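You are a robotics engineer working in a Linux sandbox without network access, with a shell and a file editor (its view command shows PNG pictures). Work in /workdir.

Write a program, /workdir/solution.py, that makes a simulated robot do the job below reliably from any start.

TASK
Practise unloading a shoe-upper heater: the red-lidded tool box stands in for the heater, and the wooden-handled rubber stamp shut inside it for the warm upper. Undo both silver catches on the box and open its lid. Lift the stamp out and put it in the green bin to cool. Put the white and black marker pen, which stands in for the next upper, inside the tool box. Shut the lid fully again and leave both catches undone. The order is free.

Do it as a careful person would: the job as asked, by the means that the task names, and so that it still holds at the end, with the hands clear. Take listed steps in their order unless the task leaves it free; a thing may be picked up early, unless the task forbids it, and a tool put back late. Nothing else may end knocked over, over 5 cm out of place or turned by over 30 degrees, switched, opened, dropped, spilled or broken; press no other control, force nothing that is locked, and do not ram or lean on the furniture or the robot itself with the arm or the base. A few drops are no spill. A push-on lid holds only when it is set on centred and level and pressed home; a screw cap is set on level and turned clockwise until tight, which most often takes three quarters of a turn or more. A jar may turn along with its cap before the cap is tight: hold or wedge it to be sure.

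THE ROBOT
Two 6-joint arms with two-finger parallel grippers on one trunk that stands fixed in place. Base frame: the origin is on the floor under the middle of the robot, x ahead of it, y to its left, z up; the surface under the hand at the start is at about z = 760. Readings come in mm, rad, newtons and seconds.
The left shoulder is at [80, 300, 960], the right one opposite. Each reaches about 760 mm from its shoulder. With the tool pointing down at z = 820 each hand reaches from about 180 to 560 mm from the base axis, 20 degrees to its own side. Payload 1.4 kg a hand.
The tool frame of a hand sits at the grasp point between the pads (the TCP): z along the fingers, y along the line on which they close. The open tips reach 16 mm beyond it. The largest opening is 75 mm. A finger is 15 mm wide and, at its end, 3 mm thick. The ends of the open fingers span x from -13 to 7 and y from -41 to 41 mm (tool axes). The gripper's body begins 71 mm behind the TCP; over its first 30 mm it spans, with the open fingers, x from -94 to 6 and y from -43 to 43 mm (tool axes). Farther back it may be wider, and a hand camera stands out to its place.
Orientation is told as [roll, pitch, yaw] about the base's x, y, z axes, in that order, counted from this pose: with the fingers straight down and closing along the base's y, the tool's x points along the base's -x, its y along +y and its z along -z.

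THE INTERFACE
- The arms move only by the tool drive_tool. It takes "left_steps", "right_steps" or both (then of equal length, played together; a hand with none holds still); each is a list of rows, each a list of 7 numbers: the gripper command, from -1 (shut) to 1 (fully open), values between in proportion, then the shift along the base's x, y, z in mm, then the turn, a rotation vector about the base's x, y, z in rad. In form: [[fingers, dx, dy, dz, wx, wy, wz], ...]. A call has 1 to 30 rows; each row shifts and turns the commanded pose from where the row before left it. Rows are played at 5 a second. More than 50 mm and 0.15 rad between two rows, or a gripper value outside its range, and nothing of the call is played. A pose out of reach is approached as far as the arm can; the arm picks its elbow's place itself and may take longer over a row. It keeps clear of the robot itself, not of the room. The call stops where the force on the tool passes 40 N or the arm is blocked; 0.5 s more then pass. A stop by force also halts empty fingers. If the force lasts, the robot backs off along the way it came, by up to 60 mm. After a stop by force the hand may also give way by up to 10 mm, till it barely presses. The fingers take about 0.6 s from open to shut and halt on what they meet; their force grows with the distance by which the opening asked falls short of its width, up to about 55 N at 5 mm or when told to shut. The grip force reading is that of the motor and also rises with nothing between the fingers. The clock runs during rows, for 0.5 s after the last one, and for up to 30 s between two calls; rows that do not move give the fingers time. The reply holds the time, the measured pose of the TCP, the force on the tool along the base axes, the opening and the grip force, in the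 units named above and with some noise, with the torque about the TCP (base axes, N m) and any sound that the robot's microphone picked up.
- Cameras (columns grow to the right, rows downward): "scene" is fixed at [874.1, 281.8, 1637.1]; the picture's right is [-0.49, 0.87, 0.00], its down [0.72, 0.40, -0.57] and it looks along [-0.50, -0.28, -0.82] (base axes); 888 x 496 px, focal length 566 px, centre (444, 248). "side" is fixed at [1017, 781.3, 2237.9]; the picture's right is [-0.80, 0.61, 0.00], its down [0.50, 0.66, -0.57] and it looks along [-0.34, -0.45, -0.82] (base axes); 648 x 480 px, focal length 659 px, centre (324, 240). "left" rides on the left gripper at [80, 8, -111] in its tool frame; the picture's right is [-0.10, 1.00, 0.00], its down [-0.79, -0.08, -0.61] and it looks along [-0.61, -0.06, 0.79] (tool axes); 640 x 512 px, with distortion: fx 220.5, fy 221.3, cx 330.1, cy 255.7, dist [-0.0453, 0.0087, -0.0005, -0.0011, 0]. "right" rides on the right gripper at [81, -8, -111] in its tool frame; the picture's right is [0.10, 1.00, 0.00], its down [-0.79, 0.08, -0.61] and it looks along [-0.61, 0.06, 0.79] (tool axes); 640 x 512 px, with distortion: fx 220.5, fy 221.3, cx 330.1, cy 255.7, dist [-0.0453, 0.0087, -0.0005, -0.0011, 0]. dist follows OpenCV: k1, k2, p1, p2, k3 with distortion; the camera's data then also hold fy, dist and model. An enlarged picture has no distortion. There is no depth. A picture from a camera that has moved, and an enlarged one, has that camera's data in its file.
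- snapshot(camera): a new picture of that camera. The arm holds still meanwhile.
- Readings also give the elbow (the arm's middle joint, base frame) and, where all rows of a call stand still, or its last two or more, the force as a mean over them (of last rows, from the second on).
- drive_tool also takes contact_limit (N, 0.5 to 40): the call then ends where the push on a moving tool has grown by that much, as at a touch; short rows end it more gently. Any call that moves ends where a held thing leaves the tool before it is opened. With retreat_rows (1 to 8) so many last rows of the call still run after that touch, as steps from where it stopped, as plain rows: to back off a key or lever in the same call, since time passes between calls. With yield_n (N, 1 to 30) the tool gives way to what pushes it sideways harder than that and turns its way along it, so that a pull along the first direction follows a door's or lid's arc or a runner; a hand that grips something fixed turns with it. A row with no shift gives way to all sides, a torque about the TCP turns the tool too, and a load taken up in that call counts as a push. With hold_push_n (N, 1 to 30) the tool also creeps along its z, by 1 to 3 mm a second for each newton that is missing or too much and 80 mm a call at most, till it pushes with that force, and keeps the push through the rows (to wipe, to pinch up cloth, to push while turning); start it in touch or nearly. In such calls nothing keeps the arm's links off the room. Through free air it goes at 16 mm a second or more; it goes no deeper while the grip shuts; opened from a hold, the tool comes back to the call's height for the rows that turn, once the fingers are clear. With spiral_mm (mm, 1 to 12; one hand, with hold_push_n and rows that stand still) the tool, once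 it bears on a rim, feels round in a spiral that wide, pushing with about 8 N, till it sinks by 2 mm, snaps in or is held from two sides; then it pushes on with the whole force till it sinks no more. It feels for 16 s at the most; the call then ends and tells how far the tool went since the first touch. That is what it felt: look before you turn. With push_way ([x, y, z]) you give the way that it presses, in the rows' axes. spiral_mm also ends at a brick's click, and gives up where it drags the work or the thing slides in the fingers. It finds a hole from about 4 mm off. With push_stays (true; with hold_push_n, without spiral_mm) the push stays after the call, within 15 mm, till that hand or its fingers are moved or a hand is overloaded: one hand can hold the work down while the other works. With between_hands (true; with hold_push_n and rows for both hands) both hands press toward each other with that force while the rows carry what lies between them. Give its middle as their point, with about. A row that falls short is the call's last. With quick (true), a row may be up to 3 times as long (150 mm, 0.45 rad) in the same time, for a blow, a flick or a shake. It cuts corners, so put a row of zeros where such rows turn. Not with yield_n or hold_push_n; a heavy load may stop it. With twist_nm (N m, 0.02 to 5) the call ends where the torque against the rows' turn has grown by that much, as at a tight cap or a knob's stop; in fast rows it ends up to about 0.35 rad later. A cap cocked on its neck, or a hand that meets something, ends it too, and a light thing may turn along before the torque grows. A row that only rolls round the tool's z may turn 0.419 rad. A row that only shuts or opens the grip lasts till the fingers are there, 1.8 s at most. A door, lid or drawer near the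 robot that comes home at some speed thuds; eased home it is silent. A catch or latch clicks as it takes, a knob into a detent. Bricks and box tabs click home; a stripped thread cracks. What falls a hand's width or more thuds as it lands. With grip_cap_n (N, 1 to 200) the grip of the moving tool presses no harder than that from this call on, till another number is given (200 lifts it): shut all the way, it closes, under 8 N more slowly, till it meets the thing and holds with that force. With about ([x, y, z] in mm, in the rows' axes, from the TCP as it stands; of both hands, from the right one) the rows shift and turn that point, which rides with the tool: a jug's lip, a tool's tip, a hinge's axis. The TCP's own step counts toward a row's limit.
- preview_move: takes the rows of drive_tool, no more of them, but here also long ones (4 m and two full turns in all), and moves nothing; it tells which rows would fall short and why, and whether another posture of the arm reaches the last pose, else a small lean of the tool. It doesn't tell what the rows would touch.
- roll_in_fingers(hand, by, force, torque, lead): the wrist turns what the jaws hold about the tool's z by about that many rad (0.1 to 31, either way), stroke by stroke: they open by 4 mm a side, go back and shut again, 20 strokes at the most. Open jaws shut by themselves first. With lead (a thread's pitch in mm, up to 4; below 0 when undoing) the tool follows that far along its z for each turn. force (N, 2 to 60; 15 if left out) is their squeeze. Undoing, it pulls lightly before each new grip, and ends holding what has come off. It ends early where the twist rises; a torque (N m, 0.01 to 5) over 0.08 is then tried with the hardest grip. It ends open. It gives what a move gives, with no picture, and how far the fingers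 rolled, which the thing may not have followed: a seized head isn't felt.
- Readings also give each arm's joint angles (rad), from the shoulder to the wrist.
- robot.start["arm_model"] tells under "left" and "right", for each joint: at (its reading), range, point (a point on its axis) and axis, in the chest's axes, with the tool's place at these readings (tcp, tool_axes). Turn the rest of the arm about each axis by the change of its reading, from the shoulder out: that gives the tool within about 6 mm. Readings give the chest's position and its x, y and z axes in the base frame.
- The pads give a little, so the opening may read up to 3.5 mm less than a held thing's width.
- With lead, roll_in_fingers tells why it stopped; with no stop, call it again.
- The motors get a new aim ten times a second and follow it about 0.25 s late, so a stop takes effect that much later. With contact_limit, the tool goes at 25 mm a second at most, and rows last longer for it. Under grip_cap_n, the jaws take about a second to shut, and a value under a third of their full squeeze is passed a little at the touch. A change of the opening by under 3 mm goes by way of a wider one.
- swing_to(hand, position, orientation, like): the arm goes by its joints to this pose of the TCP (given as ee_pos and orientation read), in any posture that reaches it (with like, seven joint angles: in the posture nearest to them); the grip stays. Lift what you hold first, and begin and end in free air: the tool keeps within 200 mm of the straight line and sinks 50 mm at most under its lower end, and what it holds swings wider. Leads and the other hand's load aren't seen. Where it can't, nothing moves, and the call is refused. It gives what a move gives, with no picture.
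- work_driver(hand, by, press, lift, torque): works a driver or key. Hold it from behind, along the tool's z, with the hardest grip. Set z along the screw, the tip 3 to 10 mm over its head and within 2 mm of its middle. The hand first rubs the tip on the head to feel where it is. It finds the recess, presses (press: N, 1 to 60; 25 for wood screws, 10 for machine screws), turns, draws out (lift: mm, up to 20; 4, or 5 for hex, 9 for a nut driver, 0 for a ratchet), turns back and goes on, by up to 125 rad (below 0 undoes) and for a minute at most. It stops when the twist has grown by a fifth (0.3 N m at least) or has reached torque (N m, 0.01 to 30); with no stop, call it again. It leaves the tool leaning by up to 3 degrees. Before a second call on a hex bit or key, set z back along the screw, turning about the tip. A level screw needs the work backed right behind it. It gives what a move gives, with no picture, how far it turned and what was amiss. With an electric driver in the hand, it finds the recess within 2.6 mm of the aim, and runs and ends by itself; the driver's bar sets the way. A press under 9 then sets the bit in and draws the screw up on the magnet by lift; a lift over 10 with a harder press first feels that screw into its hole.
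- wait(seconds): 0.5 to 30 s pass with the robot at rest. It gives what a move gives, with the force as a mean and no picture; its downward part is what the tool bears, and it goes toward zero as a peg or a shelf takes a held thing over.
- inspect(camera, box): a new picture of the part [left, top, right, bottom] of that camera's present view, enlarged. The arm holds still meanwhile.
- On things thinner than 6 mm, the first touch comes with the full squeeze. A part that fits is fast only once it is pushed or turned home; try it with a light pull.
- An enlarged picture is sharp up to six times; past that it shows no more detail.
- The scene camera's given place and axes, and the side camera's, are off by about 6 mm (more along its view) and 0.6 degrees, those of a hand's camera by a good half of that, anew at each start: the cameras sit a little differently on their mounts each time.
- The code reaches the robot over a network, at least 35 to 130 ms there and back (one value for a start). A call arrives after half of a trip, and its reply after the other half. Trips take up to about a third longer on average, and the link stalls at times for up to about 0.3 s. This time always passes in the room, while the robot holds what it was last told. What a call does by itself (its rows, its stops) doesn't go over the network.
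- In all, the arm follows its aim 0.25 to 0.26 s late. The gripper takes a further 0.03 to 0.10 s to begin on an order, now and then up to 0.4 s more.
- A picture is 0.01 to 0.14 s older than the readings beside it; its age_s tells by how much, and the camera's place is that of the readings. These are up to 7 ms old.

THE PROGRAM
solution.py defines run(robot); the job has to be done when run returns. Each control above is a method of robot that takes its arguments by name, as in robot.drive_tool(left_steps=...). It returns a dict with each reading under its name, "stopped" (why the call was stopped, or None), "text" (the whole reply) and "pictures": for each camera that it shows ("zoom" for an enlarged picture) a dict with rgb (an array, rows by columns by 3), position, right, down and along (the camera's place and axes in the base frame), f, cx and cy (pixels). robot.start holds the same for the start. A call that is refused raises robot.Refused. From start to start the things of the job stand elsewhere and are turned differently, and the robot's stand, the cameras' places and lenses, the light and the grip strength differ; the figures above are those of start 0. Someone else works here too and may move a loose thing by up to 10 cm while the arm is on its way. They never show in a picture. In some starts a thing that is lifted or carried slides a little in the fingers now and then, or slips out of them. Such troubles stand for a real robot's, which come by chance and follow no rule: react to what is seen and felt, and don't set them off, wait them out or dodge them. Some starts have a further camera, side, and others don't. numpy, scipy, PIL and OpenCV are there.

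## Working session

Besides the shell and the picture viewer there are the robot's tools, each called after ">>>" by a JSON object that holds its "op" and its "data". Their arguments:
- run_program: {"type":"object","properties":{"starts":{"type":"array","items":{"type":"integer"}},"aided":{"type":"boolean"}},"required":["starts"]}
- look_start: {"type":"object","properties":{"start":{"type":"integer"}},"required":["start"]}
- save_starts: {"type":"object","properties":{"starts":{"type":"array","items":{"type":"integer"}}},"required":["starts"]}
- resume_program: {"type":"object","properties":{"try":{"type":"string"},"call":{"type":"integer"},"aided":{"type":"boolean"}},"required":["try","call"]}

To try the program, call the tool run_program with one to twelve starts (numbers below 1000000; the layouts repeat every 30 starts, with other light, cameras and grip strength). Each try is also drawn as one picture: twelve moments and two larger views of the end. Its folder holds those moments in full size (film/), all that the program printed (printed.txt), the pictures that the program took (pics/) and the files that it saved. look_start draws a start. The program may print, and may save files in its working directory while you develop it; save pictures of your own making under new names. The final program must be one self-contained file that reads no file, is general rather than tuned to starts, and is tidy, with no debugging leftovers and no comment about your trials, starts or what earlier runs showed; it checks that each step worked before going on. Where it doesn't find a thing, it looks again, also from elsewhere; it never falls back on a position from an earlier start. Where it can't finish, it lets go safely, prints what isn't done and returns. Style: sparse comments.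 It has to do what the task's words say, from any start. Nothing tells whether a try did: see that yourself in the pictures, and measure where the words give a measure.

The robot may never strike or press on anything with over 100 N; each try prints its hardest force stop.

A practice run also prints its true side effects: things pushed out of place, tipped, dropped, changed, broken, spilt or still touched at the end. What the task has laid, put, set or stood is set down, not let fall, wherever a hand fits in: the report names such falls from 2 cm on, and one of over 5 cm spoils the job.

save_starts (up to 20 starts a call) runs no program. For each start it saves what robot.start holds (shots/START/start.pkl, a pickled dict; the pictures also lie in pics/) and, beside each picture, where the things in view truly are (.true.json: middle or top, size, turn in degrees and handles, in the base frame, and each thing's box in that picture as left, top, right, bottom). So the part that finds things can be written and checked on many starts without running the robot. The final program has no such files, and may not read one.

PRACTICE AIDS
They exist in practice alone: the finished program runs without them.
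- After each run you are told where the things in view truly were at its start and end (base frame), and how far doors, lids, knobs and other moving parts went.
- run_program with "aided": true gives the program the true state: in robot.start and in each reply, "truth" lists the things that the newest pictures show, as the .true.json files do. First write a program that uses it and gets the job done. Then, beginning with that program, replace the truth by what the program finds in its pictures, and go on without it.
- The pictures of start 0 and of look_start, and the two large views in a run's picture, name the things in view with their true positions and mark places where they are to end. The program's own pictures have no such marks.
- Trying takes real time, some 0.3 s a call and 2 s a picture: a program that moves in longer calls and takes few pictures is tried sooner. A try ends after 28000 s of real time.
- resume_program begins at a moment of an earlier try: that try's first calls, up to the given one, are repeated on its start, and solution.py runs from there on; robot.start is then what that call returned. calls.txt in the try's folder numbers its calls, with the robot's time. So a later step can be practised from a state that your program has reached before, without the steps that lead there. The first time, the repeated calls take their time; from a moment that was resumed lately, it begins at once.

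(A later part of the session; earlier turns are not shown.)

```bash
cd /workdir; cat src/things.py src/scene.py
```

```text
def against_flanks(channel, cell, operation):
    """A channel over what is left of it once narrow light or dark stripes are wiped out."""
    disc = cv2.getStructuringElement(cv2.MORPH_ELLIPSE, (int(18 / cell) * 2 + 1,) * 2)
    return (channel + 8) / (cv2.morphologyEx(channel, operation, disc) + 8)


def pen_white(rgb, cell, on_bench):
    pale = ramp(np.ptp(rgb, axis=-1) / (rgb.max(-1) + 1), 0.36, 0.2)
    return pale * ramp(against_flanks(rgb[..., 2], cell, cv2.MORPH_OPEN), 1.3, 1.9) * ramp(rgb.max(-1), 70, 100)


def pen_black(rgb, cell, on_bench):
    warmth = (rgb[..., :2].max(-1) - rgb[..., 2]) / (rgb.max(-1) + 15)
    grey = ramp(warmth / np.clip(np.percentile(warmth, 65), 0.2, 0.45), 0.7, 0.35) * ramp(warmth, -0.4, -0.25)
    darker = ramp(against_flanks(rgb[..., 0], cell, cv2.MORPH_CLOSE), 0.68, 0.5)
    on_floor = (1 + darker) / 2 * (1 - redness(rgb)) * (1 - greenness(rgb))
    return ramp(rgb.max(-1), 170, 110) * np.where(on_bench, grey, on_floor)


def stamp_wood(rgb, cell, on_bench):
    wood = woodness(rgb)
    hue = (rgb[..., 1] - rgb[..., 2]) / np.maximum(rgb[..., 0] - rgb[..., 2], 1)
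    bench = on_bench & (wood > 0.9)
    usual = np.median(hue[bench]) if bench.mean() > 0.2 else 0.66
    return wood * np.where(on_bench, ramp(usual - hue, 0.06, 0.14), 1)


def bin_green(rgb, cell, on_bench):
    r, g, b = np.moveaxis(rgb, -1, 0)
    return ramp((g - r) / (g + 12), -0.03, 0.06) * ramp((g - b) / (g + 12), 0.1, 0.2)


def cuboid(low, high):
    return np.array(grid(*zip(low, high)), float).T


def turned_part(profile, axis):
    a = np.arange(12) * np.pi / 6
    return np.roll(np.vstack([np.c_[np.full(12, at), r * np.cos(a), r * np.sin(a)] for at, r in profile]), axis, 1)


def grid(*values):
    return [a.ravel() for a in np.meshgrid(*values, indexing="ij")]


class Shape:
    """parts: convex pieces by colour; rests: the poses in which it can lie; balls: its bulk; widths: in a sound grip."""

    def __init__(self, name, size, parts, rests, balls=(), widths=None):
        self.name, self.size, self.parts, self.rests = name, size, parts, rests
        self.balls, self.widths = np.array(balls, float), widths


PEN = Shape(
    "marker pen", 70,
    {pen_white: [turned_part([(-59, 8.3), (21, 8.3)], 0)],
     pen_black: [turned_part([(24, 9), (66, 9)], 0), turned_part([(-68, 7), (-62, 7)], 0)]},
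    [pose(p=[0, 0, 9])], [[x, 0, 0, 9] for x in range(-60, 61, 15)], (11, 22))
STAMP = Shape(
    "stamp", 50,
    {stamp_wood: [cuboid([-30, -15.5, -35], [30, 15.5, -17]), turned_part([(-17, 8), (0, 6.5)], 2),
                  turned_part([(0, 6.5), (17, 14), (24, 15), (32, 12.5), (38.5, 4)], 2)]},
    [pose(p=[0, 0, 39]), pose(turn([np.pi / 2, 0, 0]), [0, 0, 16]), pose(turn([0, 1.95, 0]), [0, 0, 23])],
    [[x, y, -29, 10] for x in (-22, 0, 22) for y in (-7, 7)] + [[0, 0, -5, 9], [0, 0, 23, 16]], (8, 40))
BIN = Shape(
    "green bin", 100,
    {bin_green: [cuboid([-48, -70, -35], [48, 68, -3]), cuboid([-54, 66, -10], [54, 74, 35]),
                 cuboid([-54, -72, -10], [-47, 74, 35]), cuboid([47, -72, -10], [54, 74, 35])]},
    [pose(p=[0, 0, 35])])
BIN_HALF, BIN_HEIGHT, FLOOR = np.array([55.0, 75.0]), 70.0, 4.0


def first_hit(blocks, eye, rays):
    """How far each ray runs before it meets a block."""
    nearest = np.full(rays.shape[:-1], np.inf)
    for into, half in blocks:
        start, way = apply(into, eye), rays @ into[:3, :3].T + 1e-9
        t0, t1 = (-half - start) / way, (half - start) / way
        enter, leave = np.minimum(t0, t1).max(-1), np.maximum(t0, t1).min(-1)
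        nearest = np.where((enter < leave) & (enter > 0), np.minimum(nearest, enter), nearest)
    return nearest


def evidence_for(shape, view, points, cell, blocks):
    """For each colour of a shape, from -1 to 1, whether a grid of points shows it; 0 where they are hidden."""
    pixels = view.project(points)
    hit = first_hit(blocks, view.eye, unit(points - view.eye))
    shown = view.shows(pixels, 1) & (hit > np.linalg.norm(points - view.eye, axis=-1))
    on_bench = ndimage.binary_dilation(np.isinf(hit), iterations=int(6 / cell))
    rgb = view.sample(pixels)
    return [np.float32((2 * colour(rgb, cell, on_bench) - 1) * shown) for colour in shape.parts], shown


def silhouette(pieces, size):
    mask = np.zeros((size, size), np.uint8)
    for pixels in pieces:
        cv2.fillConvexPoly(mask, cv2.convexHull(np.int32((pixels + size // 2) * 16)), 1, cv2.LINE_8, 4)
    return mask


def fringe(mask, cell):
    away = cv2.distanceTransform(1 - mask, cv2.DIST_L2, 3) * cell
    return (away > 3.5) & (away < 14)


class Patch:
    """The part of a view round a point, straightened and to scale."""

    def __init__(self, shape, view, point, blocks):
        self.shape, self.cell, self.size = shape, shape.size / 55, 181
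        self.into = inverse(pose(axes(point - view.eye, view.T[:3, 1]), view.eye))
        distance = np.linalg.norm(point - view.eye)
        self.focal = distance / self.cell
        u, v = np.meshgrid(*[np.arange(self.size) - self.size // 2] * 2)
        rays = unit(np.stack([u, v, np.full(u.shape, self.focal)], -1)) @ self.into[:3, :3]
        depth = np.minimum(distance, (TABLE_Z + 10 - view.eye[2]) / np.minimum(rays[..., 2:], -1e-3))
        self.evidence, self.shown = evidence_for(shape, view, view.eye + rays * depth, self.cell, blocks)
        self.weight = min(1.0, 300 / distance)

    def masks(self, T):
        local = [[apply(self.into @ T, piece) for piece in pieces] for pieces in self.shape.parts.values()]
        masks = [silhouette([p[:, :2] / p[:, 2:] * self.focal for p in pieces], self.size) for pieces in local]
        return [mask * (sum(masks) == 1) for mask in masks]

    def score(self, T):
        return self.weight * sum(cv2.mean(e, mask)[0] * cv2.countNonZero(mask) for e, mask in zip(self.evidence, self.masks(T)))

    def tally(self, T):
        """For each colour: the area that shows it as expected, the area that shows or spills over, the whole area."""
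        leeway = np.stack(grid([0, -3, 3, -6, 6], [0, -3, 3, -6, 6]), 1) @ self.into[:2, :3]
        masks = self.masks(max(shifted(T, leeway), key=self.score))
        around = fringe(np.max(masks, 0), self.cell)
        return self.weight * np.array([
            [(e[mask > 0] >= 0).sum() - (~self.shown[mask > 0]).sum(),
             self.shown[mask > 0].sum() + (e[around & fringe(mask, self.cell)] > 0).sum(), mask.sum()]
            for e, mask in zip(self.evidence, masks)])


def resting(place, rest):
    return pose(turn([0, 0, place[2]]), [place[0], place[1], TABLE_Z]) @ rest


def likely_places(shape, views, blocks, middle, reach):
    """Peaks of the match between the views, laid flat on the bench, and the shape from above."""
    cell = shape.size / 20
    x, y = np.meshgrid(*[np.arange(m - reach - shape.size, m + reach + shape.size, cell) for m in middle[:2]])
    points = np.stack([x, y, np.full(x.shape, TABLE_Z + min(rest[2, 3] for rest in shape.rests))], -1)
    evidence = sum(np.array(evidence_for(shape, view, points, cell, blocks)[0]).clip(0) for view in views)
    yaws, scores = np.radians(np.arange(0, 360, 10)), []
    for yaw in yaws:
        T = resting([0, 0, yaw], shape.rests[0])
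        masks = [silhouette([apply(T, piece)[:, :2] / cell for piece in pieces], 53) for pieces in shape.parts.values()]
        scores.append(sum(cv2.filter2D(e, -1, np.float32(mask - 0.6 * fringe(mask, cell))) for e, mask in zip(evidence, masks)))
    best = np.max(scores, 0) * (np.hypot(x - middle[0], y - middle[1]) < reach)
    peaks = np.argwhere((best == ndimage.maximum_filter(best, 25)) & (best > 0.3 * best.max()) & (best > 0))
    peaks = sorted(map(tuple, peaks), key=lambda peak: -best[peak])[:5]
    return [np.array([x[peak], y[peak], yaws[np.argmax([score[peak] for score in scores])]]) for peak in peaks]


def climb(score, place, steps, size):
    best = score(place)
    ways = np.array([[1, 0, 0], [0, 1, 0], [0.7, 0.7, 0], [0.7, -0.7, 0], [0, 0, 1.5 / size]])
    for step in steps:
        for _ in range(8):
            tries = place + step * np.vstack([ways, -ways])
            scores = [score(p) for p in tries]
            if max(scores) <= best:
                break
            best, place = max(scores), tries[np.argmax(scores)]
    return best, place


def fit_shape(shape, views, blocks, guess, rests, yaws, least_match):
    """The pose near a guess that covers a thing's colours best, and from 0 to 1 how surely it is that thing."""
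    floor = FLOOR * (distance_to(blocks, np.r_[guess[:2], TABLE_Z + 2]) < 0) * UP
    patches = [Patch(shape, view, resting(guess, shape.rests[-1])[:3, 3] + floor, blocks) for view in views]
    fits = []
    for rest in rests:
        def score(place):
            T = shifted(resting(place, rest), floor)
            return sum(patch.score(T) for patch in patches)

        _, place = max((climb(score, guess + [0, 0, yaw], (9, 4), shape.size) for yaw in yaws), key=lambda fit: fit[0])
        value, place = climb(score, place, (2, 0.7), shape.size)
        fits.append((value * (1.0 if rest is shape.rests[0] else 0.9), shifted(resting(place, rest), floor)))
    value, T = max(fits, key=lambda fit: fit[0])
    right, shown, whole = sum(patch.tally(T) for patch in patches).T
    match, share = np.exp(np.log((right + 0.03 * whole) / (shown + 0.06 * whole)).mean()), right[0] / whole[0]
    note(f"   {shape.name} {T[:3, 3]} match {match:.2f} share {share:.2f}", [int(fit[0]) for fit in fits], level=2, cand=(T, match, share))
    return T, match * share ** 0.3 * (match > least_match and share > 0.2)


def find(shape, views, blocks, middle, reach, last=None, least_match=0.64):
    """The pose of a thing at rest within reach of a point, or None. Its last pose has a head start."""
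    yaws = [0.0] if len(shape.parts) > 1 else np.arange(8) * np.pi / 4
    fits = [(None, 1e-9)] + [fit_shape(shape, views, blocks, guess, shape.rests, yaws, least_match)
                             for guess in likely_places(shape, views, blocks, middle, reach)]
    if last is not None:
        rest = max(shape.rests, key=lambda rest: np.abs(rest[2, :3]) @ np.abs(last[2, :3]))
        level = np.abs(rest[2, ::2]).argmin() * 2
        yaw = np.arctan2(*last[1::-1, level]) - np.arctan2(*rest[1::-1, level])
        T, sureness = fit_shape(shape, views, blocks, np.r_[last[:2, 3], yaw], [rest], [0.0], least_match - 0.09)
        fits.append((T, 1.2 * sureness))
    return max(fits, key=lambda fit: fit[1])[0]
POSTURES = np.random.default_rng(2).uniform([-0.4, -0.4, 0.6, -1.3, 0.7, -1.7], [1.1, 1.3, 2.6, 1.4, 2.4, 1.7], (60000, 6))
GAZE = unit([0, -0.4, 1])
# Places to look from and at, in the frame of the box as it was found.
BOX_SIGHTS = [("left", [-60, -260, 380], [0, 0, 150]), ("left", [200, -260, 330], [0, 0, 150])]
BENCH_SIGHTS = [("right", [380, -60, 330], [240, 0, 40]), ("right", [310, 130, 330], [200, 130, 30])]
MORE_SIGHTS = [("right", [220, 150, 340], [120, 200, 0]), ("right", [330, 20, 230], [340, 80, 0]),
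               ("left", [30, -110, 330], [10, 10, 20]), ("right", [120, -30, 330], [20, 0, 0]),
               ("left", [150, -230, 250], [180, -130, 0])]


def inside(frame, half, T):
    return T is not None and (np.abs(apply(inverse(frame), T[:3, 3])[:2]) < half).all()


class Scene:
    """What is known of the box and the things round it."""

    def __init__(self, robot):
        self.rig = Rig(robot)
        self.belief = self.rig.belief
        self.where = {PEN: None, STAMP: None, BIN: None}
        self.lost_at = dict.fromkeys(self.where, np.zeros(2))
        self.least_match = dict.fromkeys(self.where, 0.64)
        self.set_down = {PEN: False, STAMP: False}
        self.pressed_catches = set()
        self.home, self.bench_views = None, []

    @property
    def box(self):
        return self.belief.box

    @property
    def lid_is_open(self):
        return self.belief.lid > 1

    @property
    def box_is_aside(self):
        shift, angle = gap_between(self.box, self.home)
        return shift > 28 or angle > 0.2

    def stamp_is_in_bin(self):
        return self.where[BIN] is not None and inside(self.where[BIN], BIN_HALF - 8, self.where[STAMP])

    def pen_is_in_box(self):
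        return inside(self.box, BOX_HALF - 8, self.where[PEN])

    def containers(self, lid=None):
        blocks = box_blocks(self.box, self.belief.lid if lid is None else lid)
        if self.where[BIN] is not None:
            blocks += tub(shifted(self.where[BIN], -UP * BIN_HEIGHT / 2), BIN_HALF, 4, FLOOR, BIN_HEIGHT)
        return blocks

    def space(self, hand, lid=None, without=None, mate_joints=REST):
        """The room for an arm; the cluttered back of the bench counts as solid."""
        blocks, back = self.containers(lid), 290.0
        if lid and self.box_is_aside and not self.lid_is_open:
            blocks += box_blocks(self.home, lid)
        for shape in (PEN, STAMP):
            T, balls = self.where[shape], shape.balls
            if T is not None:
                back = max(back, apply(inverse(self.home), T[:3, 3])[1] + 70)
                if shape is not without:
                    blocks.append(block(T, (balls[:, :3] - balls[:, 3:]).min(0), (balls[:, :3] + balls[:, 3:]).max(0)))
        blocks.append(block(self.home, [-900, back, 0], [600, 900, 420]))
        return Space(self.rig, hand, blocks, mate_joints)

    def swing(self, hand, q):
        if np.abs(self.rig.joints(hand) - q).max() > 0.03:
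            self.space(hand, mate_joints=self.rig.joints(other(hand))).go(q)

    def reach(self, hand, T):
        """Takes one tool to a pose through free air, with the other arm out of the way."""
        self.swing(other(hand), REST)
        self.swing(hand, joints_for(hand, T)[0])

    def look_from(self, hand, eye, target):
        eye, target = apply(self.home, [eye, target])
        C = tool_pose(hand, POSTURES) @ CAMERA_MOUNT[hand]
        askew = np.arccos((unit(target - C[:, :3, 3]) * (C[:, :3, :3] @ GAZE)).sum(1))
        cost = (np.linalg.norm(C[:, :3, 3] - eye, axis=1) / 60 + (askew / 0.3) ** 2
                + np.linalg.norm((POSTURES - self.rig.joints(hand)) * JOINT_COST, axis=1))
        T = tool_pose(hand, POSTURES[np.argsort(cost)[:1000]])
        cost = self.space(hand).rate(T[:, None], np.sort(cost)[:1000], 45, 35)
        if np.isinf(cost.min()):
            raise Trouble("there is no place to look from")
        self.reach(hand, T[cost.argmin()])
        return self.rig.look(hand)

    def overview(self):
        return [self.rig.look(camera) for camera in self.rig.fixed_cameras]

    def take_box_at(self, place):
        self.belief.reset("box", place, [15, 15, 0.06])
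        for camera in self.rig.fixed_cameras + list(SIDE):
            self.rig.look(camera)
        self.home = self.box

    def come_to_box(self, hand, T):
        """Takes a tool near the shut box, makes sure that this still stands there, and gives the hand's view."""
        self.reach(hand, T)
        place = find_box([self.rig.look(camera, calibrate=False) for camera in self.rig.fixed_cameras])
        shift = 0 if place is None else np.linalg.norm(place[:2] - self.box[:2, 3])
        view = self.rig.look(hand, calibrate=shift < 50)
        note("come_to_box", round(shift), view.fitted)
        if shift > 30 and not view.fitted and not self.overview()[0].fitted:
            self.take_box_at(place)
            raise Trouble("the tool box is no longer where it was")
        return view

    def survey(self):
        rig = self.rig
        for hand in SIDE:
            rig.aim_anew(hand)
        place = find_box([View(rig.picture(camera)) for camera in rig.fixed_cameras])
        if place is None:
            for hand in SIDE:
                rig.glide(hand, shifted(rig.tool(hand), (TABLE_Z + 260 - rig.tool(hand)[2, 3]) * UP), 25)
                rig.play(hand, [REST])
            place = find_box([View(rig.picture(camera)) for camera in rig.fixed_cameras + list(SIDE)])
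        if place is None:
            raise Trouble("the tool box can't be seen")
        self.take_box_at(place)
        self.bench_views = [self.look_from(*sight) for sight in BENCH_SIGHTS]
        for sight in BOX_SIGHTS:
            self.look_from(*sight)
        self.bench_views += self.overview()
        self.home = self.box
        for shape in (BIN, PEN):
            self.where[shape] = self.spot(shape, self.bench_views, apply(self.box, [200, 50, 0]), 350)
            note("survey", shape.name, off(self, shape))

    def spot(self, shape, views, middle, reach):
        blocks = box_blocks(self.box, self.belief.lid) if shape is BIN else self.containers()
        return find(shape, views, blocks + TRUNK, middle, reach, self.where[shape], self.least_match[shape])

    def lose(self, shape, T):
        self.where[shape], self.lost_at[shape] = None, apply(inverse(self.home), T[:3, 3])[:2]

    def seek(self, shape):
        """Looks for a thing from one place after another, beginning where it was lost."""
        for sight in sorted(BENCH_SIGHTS + MORE_SIGHTS, key=lambda sight: np.linalg.norm(sight[2][:2] - self.lost_at[shape])):
            views = [self.look_from(*sight), self.rig.look("scene")]
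            self.where[shape] = self.spot(shape, views, apply(self.home, [150, 30, 0]), 420)
            note("seek", shape.name, off(self, shape))
            if self.where[shape] is not None:
                return
        self.least_match[shape] = max(self.least_match[shape] - 0.05, 0.54)
        raise Trouble(f"the {shape.name} can't be found")

    def look_again(self, hand, shapes, forget=True):
        """Finds things anew near where they were; a small one that isn't seen may be forgotten."""
        views = [self.rig.look(hand), self.rig.look("scene")]
        for shape in shapes:
            if self.where[shape] is not None:
                found = self.spot(shape, views, self.where[shape][:3, 3], 140)
                if found is not None:
                    self.where[shape] = found
                elif forget and shape is not BIN:
                    self.lose(shape, self.where[shape])
                note("again", shape.name, found is not None and off(self, shape))

    def bareness(self, points):
        """From 0 to 1, how surely the bench is bare at these points; the pen's own place counts as bare."""
        wood, count = 0.0, 0.05
        for view in self.bench_views:
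            pixels = view.project(points)
            shown = view.shows(pixels) & np.isinf(first_hit(self.containers(0), view.eye, unit(points - view.eye)))
            wood, count = wood + shown * woodness(view.sample(pixels)), count + shown
        return wood / count

    def place_box(self, pictures):
        """Finds the box anew after it may have been shifted."""
        for spread in ([3, 3, 0.012], [15, 15, 0.06]):
            self.belief.loosen("box", spread)
            if [self.rig.look(*shot).fitted for shot in pictures.items()][0]:
                break
        note("place_box", spread, truth(self))

    def read_lid(self, hand):
        """Tells from where the red is whether the lid is open or shut, and places the box anew."""
        pictures = {camera: self.rig.picture(camera) for camera in self.rig.fixed_cameras + [hand]}
        views = [self.rig.look(*shot, False) for shot in pictures.items()]
        red = []
        for angle in (0, LID_OPEN):
            points = apply(self.box @ lid_pose(angle), np.stack(grid(np.arange(-170, 171, 10), np.arange(-90, 50, 10), [155]), 1))
            red.append(np.concatenate([redness(view.sample(view.project(points)))[view.shows(view.project(points))]
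                                       for view in views] + [[0]]).mean())
        self.belief.reset("lid", LID_OPEN * (red[1] > red[0]), [0.002])
        note("read_lid", np.round(red, 2).tolist())
        self.place_box(pictures)

    def lid_is_ajar(self):
        """Measures the angle of the lowered lid."""
        self.belief.reset("lid", 0, [0.05])
        self.look_from(*BOX_SIGHTS[1])
        self.overview()
        angle = self.belief.lid
        note("ajar", np.degrees(angle).round(2))
        self.belief.reset("lid", 0, [0.002])
        return angle > np.radians(2.5)
```

```bash
cd /workdir; cat src/carry.py src/job.py src/grasps.py
```

```text
GRIP_FORCE = 35
STOPS_ABOVE = (0, 32, 90)
CRAMPED = 10.0


def clearance_for(shape):
    return shape.widths[1] + 20


def rate_ways(space, tools, cost):
    """Costs of the ways down to tool poses; those that the hand already stands over come cheaper."""
    moves = ways_up(tools, (8, *STOPS_ABOVE[1:]))
    now = space.rig.tool(space.hand)
    away = np.linalg.norm(moves[:, 1:, :3, 3] - now[:3, 3], axis=-1).min(1) / 30
    away += np.linalg.norm(moves[:, 0, :3, :3] - now[:3, :3], axis=(1, 2)) / 0.4
    cost = np.tile(cost, 2) + np.minimum(away, 1.0)
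    roomy = np.minimum(space.rate(moves, cost, 1, 8), space.rate(moves, np.where(away < 0.7, cost + 1, np.inf), -1, 3))
    return roomy if np.isfinite(roomy.min()) else space.rate(moves, cost, -2, 0) + CRAMPED


def grasp_options(scene, shape, lid=None):
    """For each hand: the costs of the grasps on a thing, the hand, the ways down to them and the thing in the tool."""
    grasps, cost, in_tool = GRASPS[shape](scene.where[shape])
    options = []
    for hand in SIDE:
        space = scene.space(hand, lid, shape)
        space.opening, space.load = clearance_for(shape), None
        options.append((rate_ways(space, grasps, cost), hand, ways_up(grasps, STOPS_ABOVE), np.tile(in_tool, (2, 1, 1))))
    return options


def place_option(scene, hand, held, places, cost, lid=None):
    tools = places @ inverse(held.in_tool)
    space = scene.space(hand, lid, held.shape)
    space.opening, space.load = clearance_for(held.shape) - 8, bulk_of(held)
    return rate_ways(space, tools, cost), hand, ways_up(tools, STOPS_ABOVE)


def in_bin(scene, hand, held, carried):
    x, y = grid([-8, 0, 8], [-24, -12, 0, 12, 24])
    spots = apply(scene.where[BIN], np.c_[x, y, 0 * x + FLOOR - BIN_HEIGHT / 2])
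    return place_option(scene, hand, held, *places_for(held, spots, (x / 10) ** 2 + (y / 25) ** 2, carried))


def in_box(scene, hand, held, carried):
    x, y = grid(np.arange(-100, 101, 25), np.arange(-30, 46, 15))
    spots = apply(scene.box, np.c_[x, y, 0 * x + FLOOR])
    return place_option(scene, hand, held, *places_for(held, spots, (x / 200) ** 2 + (y / 100) ** 2, carried))


def on_bench(scene, hand, held, carried):
    """Bare places beside the box that stay within reach when its lid is open."""
    x, y = grid(np.arange(240, 421, 15), np.arange(-90, 226, 15))
    places, cost = places_for(held, apply(scene.home, np.c_[x, y, 0 * x]), np.hypot(x - 290, y - 130) / 100, carried)
    cost = cost + np.maximum(np.linalg.norm(places[:, :2, 3] - arm_root(hand)[:2], axis=1) - 560, 0) / 50
    keep = scene.belief.slack(hand, places @ inverse(held.in_tool)) > 0.15
    places, cost = places[keep], cost[keep]
    footprint = np.stack(grid(np.linspace(-1.15, 1.15, 9) * held.shape.size, [-24, 0, 24], [0]), 1)
    points = footprint @ np.swapaxes(places[:, :3, :3], 1, 2) + places[:, None, :3, 3]
    points[..., 2] = TABLE_Z
    cost = cost + 12 * (1 - scene.bareness(points)).mean(1)
    return place_option(scene, hand, held, places, cost, LID_OPEN)


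def plan_grasp(scene, shape):
    options = grasp_options(scene, shape)
    if shape is STAMP:
        for costs, hand, ways, in_tool in options:
            onward, total = {}, np.full(len(costs), np.inf)
            for k in np.argsort(costs):
                if costs[k] >= total.min() or len(onward) > 15:
                    break
                lie = tuple(in_tool[k, :3, 2].round(2) + 0.0)
                if lie not in onward:
                    onward[lie] = in_bin(scene, hand, Held(shape, in_tool[k]), scene.where[shape][:3, :3])[0].min() - 1
                total[k] = costs[k] + onward[lie]
            costs[:] = total
    if all(np.isinf(option[0].min()) for option in options):
        scene.lose(shape, scene.where[shape])
    k, hand, ways, in_tool = cheapest(options, f"the {shape.name} can't be grasped where it lies")
    note("   grasp", hand, k, in_tool[k, :3, 3], "z", ways[k, 0, :3, 2] @ scene.box[:3, :3] * 10, "y", ways[k, 0, :3, 1] @ scene.box[:3, :3] * 10)
    return hand, ways[k], in_tool[k]


def approach(scene, plan, shapes):
    """Brings a hand down a planned way to its last stop, looking and planning anew at each."""
    stop = None
    for _ in range(7):
        hand, way, *rest = plan()
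        shift, angle = gap_between(scene.rig.tool(hand), way[stop or 2])
        stop = stop - 1 if stop and shift < 22 and angle < 0.3 else 2
        if stop == 0:
            scene.rig.settle(hand, way[1])
            return (hand, way, *rest)
        if stop == 1:
            if not scene.rig.held[hand]:
                scene.rig.set_fingers(hand, clearance_for(shapes[-1]))
            scene.rig.glide(hand, way[1], 15)
        else:
            scene.reach(hand, way[2])
        scene.look_again(hand, shapes, forget=stop == 2)
        if scene.where[shapes[-1]] is None:
            raise Trouble(f"the {shapes[-1].name} is no longer where it was")
    raise Trouble(f"the hand doesn't get over the {shapes[-1].name}")


def grips(rig, hand, shape):
    return shape.widths[0] < rig.opening(hand) < shape.widths[1]


def pick(scene, shape):
    rig = scene.rig
    hand, way, in_tool = approach(scene, lambda: plan_grasp(scene, shape), (BIN, shape))
    rig.glide(hand, way[0], 8)
    if scene.where[shape][2, 3] < TABLE_Z + 30:
        rig.track(hand, [shifted(way[0], -2 * UP)], -1.5 * UP)
    else:
        rig.settle(hand, way[0], 2)
    note("down", (rig.tool(hand) - way[0])[:3, 3])
    rig.set_fingers(hand, 0, GRIP_FORCE)
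    note("gripped", rig.opening(hand), (rig.tool(hand) - way[0])[:3, 3])
    if not grips(rig, hand, shape):
        rig.set_fingers(hand, clearance_for(shape))
        rig.glide(hand, way[2], 15)
        raise Trouble(f"the grip missed the {shape.name}")
    rig.held[hand], scene.where[shape], scene.set_down[shape] = Held(shape, in_tool), None, False
    rig.glide(hand, way[2], 15)


def put(scene, hand, destination):
    """Sets down what a hand holds, lets go once it bears, and looks where it has come to rest."""
    rig, held = scene.rig, scene.rig.held[hand]
    carried = (rig.tool(hand) @ held.in_tool)[:3, :3]

    def plan():
        k, _, ways = cheapest([destination(scene, hand, held, carried)], f"there is no way to set the {held.shape.name} down")
        note("   place", apply(inverse(scene.box) @ ways[k, 0], held.in_tool[:3, 3]), "z", ways[k, 0, :3, 2] @ scene.box[:3, :3] * 10, "y", ways[k, 0, :3, 1] @ scene.box[:3, :3] * 10)
        return hand, ways[k]

    _, way = approach(scene, plan, (BIN,))
    rig.glide(hand, way[0], 8)
    rig.track(hand, [shifted(way[0], -3 * UP)], -1.0 * UP)
    note("set down", (rig.tool(hand) - way[0])[:3, 3], rig.lag(hand))
    if rig.tool(hand)[2, 3] > way[0, 2, 3] + 18:
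        rig.glide(hand, way[2], 15)
        raise Trouble(f"the {held.shape.name} met something on its way down")
    rig.set_fingers(hand, 0, 5)
    rig.release(hand, clearance_for(held.shape) - 8)
    scene.where[held.shape], scene.set_down[held.shape] = way[0] @ held.in_tool, True
    rig.glide(hand, way[2], 12)
    rig.set_fingers(hand, FULL_OPENING)
    scene.look_again(hand, (BIN, held.shape))


def put_below(scene, hand):
    """Lowers what a hand holds onto whatever is under it."""
    rig, shape = scene.rig, scene.rig.held[hand].shape
    way = shifted(rig.tool(hand), np.outer(np.arange(0, 600, 3), -UP))
    q, slack = joints_for(hand, way)
    lowest = way[((slack > 0) & (scene.space(hand).gap(q) > 0)).argmin()]
    rig.glide(hand, lowest, 8)
    rig.release(hand, clearance_for(shape))
    scene.lose(shape, lowest)
    rig.glide(hand, way[0])


def plan_handover(scene, giver):
    """Poses of both tools with the pen between them over the box, and the pen's pose in the taker."""
    taker, in_giver = other(giver), scene.rig.held[giver].in_tool
    along, pitch, lean, flip = grid(np.arange(-48, 49, 8), [10, 20], [-125, -105, -90, 90, 105, 125], [0, 180])
    takes = on_bar(along, np.where(flip, 1, -1) * pitch, lean, flip, 13)
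    given, radii = tool_balls(30)[:, :3], tool_balls(30)[:, 3]
    room = np.array([(np.linalg.norm(apply(in_giver @ T, tool_balls(50)[:, :3])[:, None] - given, axis=-1)
                      - radii[:, None] - radii).min() for T in takes])
    cost = (along / 40) ** 2 + ((np.abs(lean) - 90) / 40) ** 2 + np.where(room > 6, np.maximum(16 - room, 0) / 6, np.inf)
    best = [k for side in (-1, 1) for way in (0, 180)
            for k in np.argsort(np.where((np.sign(lean) == side) & (flip == way), cost, np.inf))[:2]]
    k, x, y, z, yaw, rise, roll = grid(best, [60, 130], [-70, -20], [190, 240], np.arange(0, 360, 20),
                                       np.arange(-40, 41, 20), np.arange(-80, 81, 20))
    pens = scene.box @ pose(euler("ZYX", yaw, rise, roll), np.c_[x, y, z])
    moves = {giver: (pens @ inverse(in_giver))[:, None] @ pose(p=np.outer([0, -70], UP)),
             taker: (pens @ takes[k])[:, None] @ pose(p=np.outer([0, -70], UP))}
    cost = cost[k] + (rise / 60) ** 2 + (z - 190) / 100
    for hand in SIDE:
        q, slack = joints_for(hand, moves[hand])
        cost = np.where(slack.min(1) > 0.15, cost + np.linalg.norm((q[:, 0] - REST) * JOINT_COST, axis=1), np.inf)
    picks = np.argsort(cost)[:600]
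    cost = cost[picks] + sum(scene.space(hand).rate(moves[hand][picks], np.zeros(len(picks)), 25, 25) for hand in SIDE)
    for n in picks[np.argsort(cost)[:np.isfinite(cost).sum()]]:
        (a, ra), (b, rb) = (arm_balls(hand, joints_for(hand, moves[hand][n, 0])[0], 30) for hand in SIDE)
        if (np.linalg.norm(a[FINGERS:, None] - b[FINGERS:], axis=-1) - ra[FINGERS:, None] - rb[FINGERS:]).min() > 20:
            note("handover", [v[k[n]] for v in (along, pitch, lean, flip, room.round())], [v[n] for v in (x, y, z, yaw, rise, roll)])
            return moves[giver][n], moves[taker][n], inverse(takes[k[n]]) @ pose(euler("XYZ", lean[k[n]], 0, 0))
    raise Trouble("the hands can't meet to pass the pen")


def pass_pen(scene, giver):
    rig, taker = scene.rig, other(giver)
    (give, give_back), (take, take_back), in_taker = plan_handover(scene, giver)
    scene.reach(giver, give)
    rig.look(giver)
    rig.settle(giver, give)
    scene.swing(taker, joints_for(taker, take_back)[0])
    rig.look(taker)
    rig.set_fingers(taker, 50)
    take = rig.tool(giver) @ inverse(give) @ take
    rig.glide(taker, take)
    rig.settle(taker, take, 2)
    rig.set_fingers(taker, 0, GRIP_FORCE)
    note("taken", rig.opening(taker), rig.opening(giver), rig.lag(taker), rig.lag(giver))
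    if not grips(rig, taker, PEN):
        rig.set_fingers(taker, 50)
        rig.glide(taker, take_back, 20)
        raise Trouble("the other hand missed the pen")
    rig.held[taker] = Held(PEN, in_taker)
    rig.release(giver, 32)
    rig.glide(giver, give_back, 20)
    rig.set_fingers(giver, FULL_OPENING)


def slide_box(scene, goal):
    """Slides the shut box over the bench by its handle."""
    rig = scene.rig
    along, pitch, lean, flip = grid([-20, 0, 20], np.arange(-50, 51, 10), np.arange(-30, 31, 5), [0, 180])
    grasps = shifted(on_bar(along, pitch, lean, flip), HANDLE)
    moves = np.stack([box @ shifted(grasps, height * UP) for box in (scene.box, goal) for height in (0, 45)], 1)
    cost = np.abs(along) / 60 + (pitch / 40) ** 2 + (lean / 10) ** 2
    k, hand = cheapest([(scene.space(hand).rate(moves, cost), hand) for hand in SIDE], "the box's handle is out of reach")
    grasp, above = grasps[k], shifted(grasps[k], 45 * UP)
    note("slide", hand, along[k], pitch[k], lean[k], flip[k])
    scene.come_to_box(hand, scene.box @ above)
    rig.set_fingers(hand, 44)
    rig.settle(hand, scene.box @ above, 2)
    rig.glide(hand, scene.box @ grasp)
    rig.track(hand, [scene.box @ grasp], -0.7 * UP)
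    rig.set_fingers(hand, 0, GRIP_FORCE)
    in_tool = inverse(rig.tool(hand)) @ scene.box
    note("handle", rig.opening(hand), rig.lag(hand))
    try:
        for force in (3, 4.5, 6):
            way = (goal - rig.tool(hand) @ in_tool)[:3] @ [*HANDLE, 1] * [1, 1, 0]
            if np.linalg.norm(way) < 10 or rig.opening(hand) < 10:
                break
            rig.glide(hand, goal @ inverse(in_tool), 8, force * unit(way))
            note("slid", rig.opening(hand), rig.lag(hand), (goal - rig.tool(hand) @ in_tool)[:3, 3])
    finally:
        box = rig.tool(hand) @ in_tool @ pose(p=HANDLE)
        scene.belief.reset("box", [*box[:2, 3], np.arctan2(box[1, 0], box[0, 0])], [12, 12, 0.04])
        rig.release(hand, 44)
        rig.glide(hand, shifted(rig.tool(hand), 45 * UP))
        rig.set_fingers(hand, FULL_OPENING)
        scene.read_lid(hand)
    if gap_between(scene.box, goal)[0] > 20:
        raise Trouble("the tool box didn't slide as meant")
class Job:
    """Each task picks its next step from what is seen and held, so that a failed step is simply made up for."""

    def __init__(self, robot):
        self.scene = Scene(robot)
        self.rig = self.scene.rig
        self.surveyed = False

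    def holder(self):
        """The hand that still holds something; an empty one is opened."""
        rig = self.rig
        for hand, held in rig.held.items():
            if held and not grips(rig, hand, held.shape):
                self.scene.lose(held.shape, rig.tool(hand))
                rig.held[hand] = None
            if not rig.held[hand] and rig.asked[hand] < FULL_OPENING:
                rig.set_fingers(hand, FULL_OPENING)
        return next((hand for hand in SIDE if rig.held[hand]), None)

    def undo_catches(self):
        if self.scene.box_is_aside:
            slide_box(self.scene, self.scene.home)
        for x in CATCH_X[::-1]:
            undo_catch(self.scene, x)

    def open_box(self):
        self.undo_catches()
        open_lid(self.scene)

    def pen_cost(self, lid):
        return min(option[0].min() for option in grasp_options(self.scene, PEN, lid))

    def look_round(self, holder):
        if not self.surveyed:
            self.scene.survey()
            self.surveyed = True
        if self.scene.where[BIN] is None:
            self.scene.seek(BIN)
        return True

    def lay_pen_ready(self, holder):
        """Moves the pen if the open lid would be in the way of grasping it; for that the box may have to go aside."""
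        scene = self.scene
        if holder:
            put(scene, holder, on_bench)
        elif scene.where[PEN] is None:
            scene.seek(PEN)
        elif scene.lid_is_open or scene.pen_is_in_box() or self.pen_cost(LID_OPEN) < min(self.pen_cost(0) + 2, CRAMPED):
            return True
        elif self.pen_cost(0) > CRAMPED and not scene.box_is_aside:
            slide_box(scene, scene.home @ pose(p=[-88, -10, 0]))
        else:
            pick(scene, PEN)

    def unload(self, holder):
        scene = self.scene
        if holder:
            put(scene, holder, in_bin)
        elif scene.set_down[STAMP] and scene.stamp_is_in_bin():
            return True
        elif not scene.lid_is_open:
            self.open_box()
        elif scene.where[STAMP] is None:
            scene.seek(STAMP)
        else:
            pick(scene, STAMP)

    def load(self, holder):
        scene = self.scene
        if scene.set_down[PEN] and scene.pen_is_in_box():
            return True
        elif not scene.lid_is_open:
            if self.lay_pen_ready(holder):
                self.open_box()
        elif holder == "right":
            pass_pen(scene, holder)
        elif holder:
            put(scene, holder, in_box)
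        elif scene.where[PEN] is None:
            scene.seek(PEN)
        elif self.pen_cost(LID_OPEN) > CRAMPED and not scene.pen_is_in_box():
            shut_lid(scene)
        else:
            pick(scene, PEN)

    def close_box(self, holder):
        if self.scene.lid_is_open:
            shut_lid(self.scene)
        self.undo_catches()
        if self.scene.lid_is_ajar():
            open_lid(self.scene)
            shut_lid(self.scene)
            raise Trouble("the lid stood ajar")
        return True

    def let_go(self, holder):
        if not holder:
            return True
        try:
            put(self.scene, holder, on_bench)
        except Trouble:
            if self.holder():
                put_below(self.scene, holder)

    def stand_clear(self, holder):
        for hand in SIDE:
            self.scene.swing(hand, REST)
        return True

    def attempt(self, task):
        """Repeats a task's step until it tells that the task is done, or has failed too often."""
        if skipped(task.__name__): return True
        troubles = 0
        for _ in range(25):
            try:
                checkpoint(self, task.__name__)
                if task(self.holder()):
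                    return True
            except (Trouble, ValueError, self.rig.robot.Refused) as trouble:
                print(f"A step failed: {trouble}.")
                note("TROUBLE", trouble)
                troubles += 1
                if troubles == 5:
                    break
        return False

    def work(self):
        to_do = {self.unload: "moving the stamp from the tool box to the green bin",
                 self.load: "putting the marker pen in the tool box",
                 self.close_box: "leaving the lid shut with both catches undone"}
        if self.attempt(self.look_round):
            self.attempt(self.lay_pen_ready)
            for task in (self.unload, self.load, self.unload, self.load, self.close_box, self.close_box):
                if task in to_do and self.attempt(self.let_go) and self.attempt(task):
                    del to_do[task]
            self.attempt(self.stand_clear)
        for task in to_do.values():
            print(f"Not done: {task}.")
TIP = np.array([3.0, 0.0, 16.0])
KNOB = np.array([0.0, 0.0, 23.0])
KNOB_IN_TOOL = np.array([-6.0, 0.0, 1.0])


def with_tip(R, point, tip=TIP):
    return pose(R, point - (R @ np.asarray(tip, float)[..., None])[..., 0])


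def euler(order, *degrees):
    angles = np.stack(np.broadcast_arrays(*degrees), -1)
    return Rotation.from_euler(order, angles.reshape(-1, 3), degrees=True).as_matrix().reshape(angles.shape + (3,))


def leaning(tilt, heading, roll=0.0):
    """Tool axes tilted from straight down toward a heading (from +y toward -x), the camera behind unless rolled."""
    return euler("ZXZ", heading, tilt, roll) @ axes(-UP, [-1, 0, 0])


def both_ways(*values):
    return [0, *values, *np.negative(values)]


def lowest_fingertip(R, opening):
    return (R @ cuboid([-4, -opening / 2 - 2.5, 16], [6, opening / 2 + 2.5, 16]).T)[..., 2, :].min(-1)


def on_bar(along, pitch, lean, flip, depth=None):
    """Tool poses on a bar along x; without a depth, the fingertips end 8 mm below its axis."""
    R = euler("XYZ", lean, pitch, flip) @ axes(-UP, [0, 1, 0])
    back = (8 + lowest_fingertip(R, 17)) / R[:, 2, 2] if depth is None else np.full(len(R), 16.0 - depth)
    return pose(R, np.outer(along, [1, 0, 0]) - R[..., 2] * back[:, None])


def pen_grasps(T):
    """Tool poses on a lying pen, their cost, and the pen's pose in the tool once the jaws have turned it square."""
    along, pitch, lean, flip, skew = grid(both_ways(22, 42, 52, 61), both_ways(10, 20, 30, 40, 45, 50, 55, 60),
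                                          both_ways(7, 14, 20, 25, 30, 35), [0, 180], both_ways(10, 20, 30))
    hold, spot = on_bar(along, pitch, lean, flip), np.outer(along, [1, 0, 0])
    cost = ((np.abs(along) - 20) / 25) ** 2 + (pitch / 60) ** 2 + (lean / 13) ** 2 + (skew / 20) ** 2
    return (T @ with_tip(euler("ZXZ", skew, 0, 0), spot, spot) @ hold, cost,
            inverse(hold) @ pose(euler("XYZ", lean, 0, 0)))


def stamp_grasps(T):
    tilt, heading, roll = grid(np.arange(0, 56, 5), np.arange(0, 360, 10), np.arange(-180, 180, 30))
    R = leaning(tilt, heading, roll)
    knob = apply(T, KNOB)
    grasps = with_tip(R, knob + UP * 3 * (T[2, 2] < 0.7), KNOB_IN_TOOL)
    return grasps, (tilt / 45) ** 2 + (R[:, 2, 1] / 0.5) ** 2, inverse(grasps) @ T


GRASPS = {PEN: pen_grasps, STAMP: stamp_grasps}


def places_for(held, spots, spot_cost, carried):
    """Poses of a held thing, now with the axes carried, when it is set down on spots, and their cost."""
    leans = np.arange(-30, 31, 10) if held.shape is PEN else [0]
    k, yaw, lean = grid(np.arange(len(spots)), np.arange(0, 360, 7.5), leans)
    R = euler("ZXZ", yaw, lean, 0)
    if held.shape is STAMP:
        up = UP if carried[2, 2] > 0.6 else unit(carried[2] * [1, 1, 0])
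        R = R @ axes(up, np.cross(up, [0.3, 0.5, 0.8])).T
    height = -(held.shape.balls[:, :3] @ R[:, 2].T - held.shape.balls[:, 3:]).min(0)
    tools = pose(R) @ inverse(held.in_tool)
    height = np.maximum(height, -tools[:, 2, 3] - lowest_fingertip(tools[:, :3, :3], held.shape.widths[1]))
    return pose(R, spots[k] + np.outer(height, UP)), spot_cost[k] + (lean / 30) ** 2


def ways_up(T, heights):
    """For each pose, first the way straight up from it, then the way back along the fingers."""
    back = UP - (T[:, :3, 2] * [1, 1, 0]) / np.maximum(-T[:, 2:3, 2], 0.6)
    return np.concatenate([np.stack([shifted(T, height * way) for height in heights], 1) for way in (UP, back)])
```

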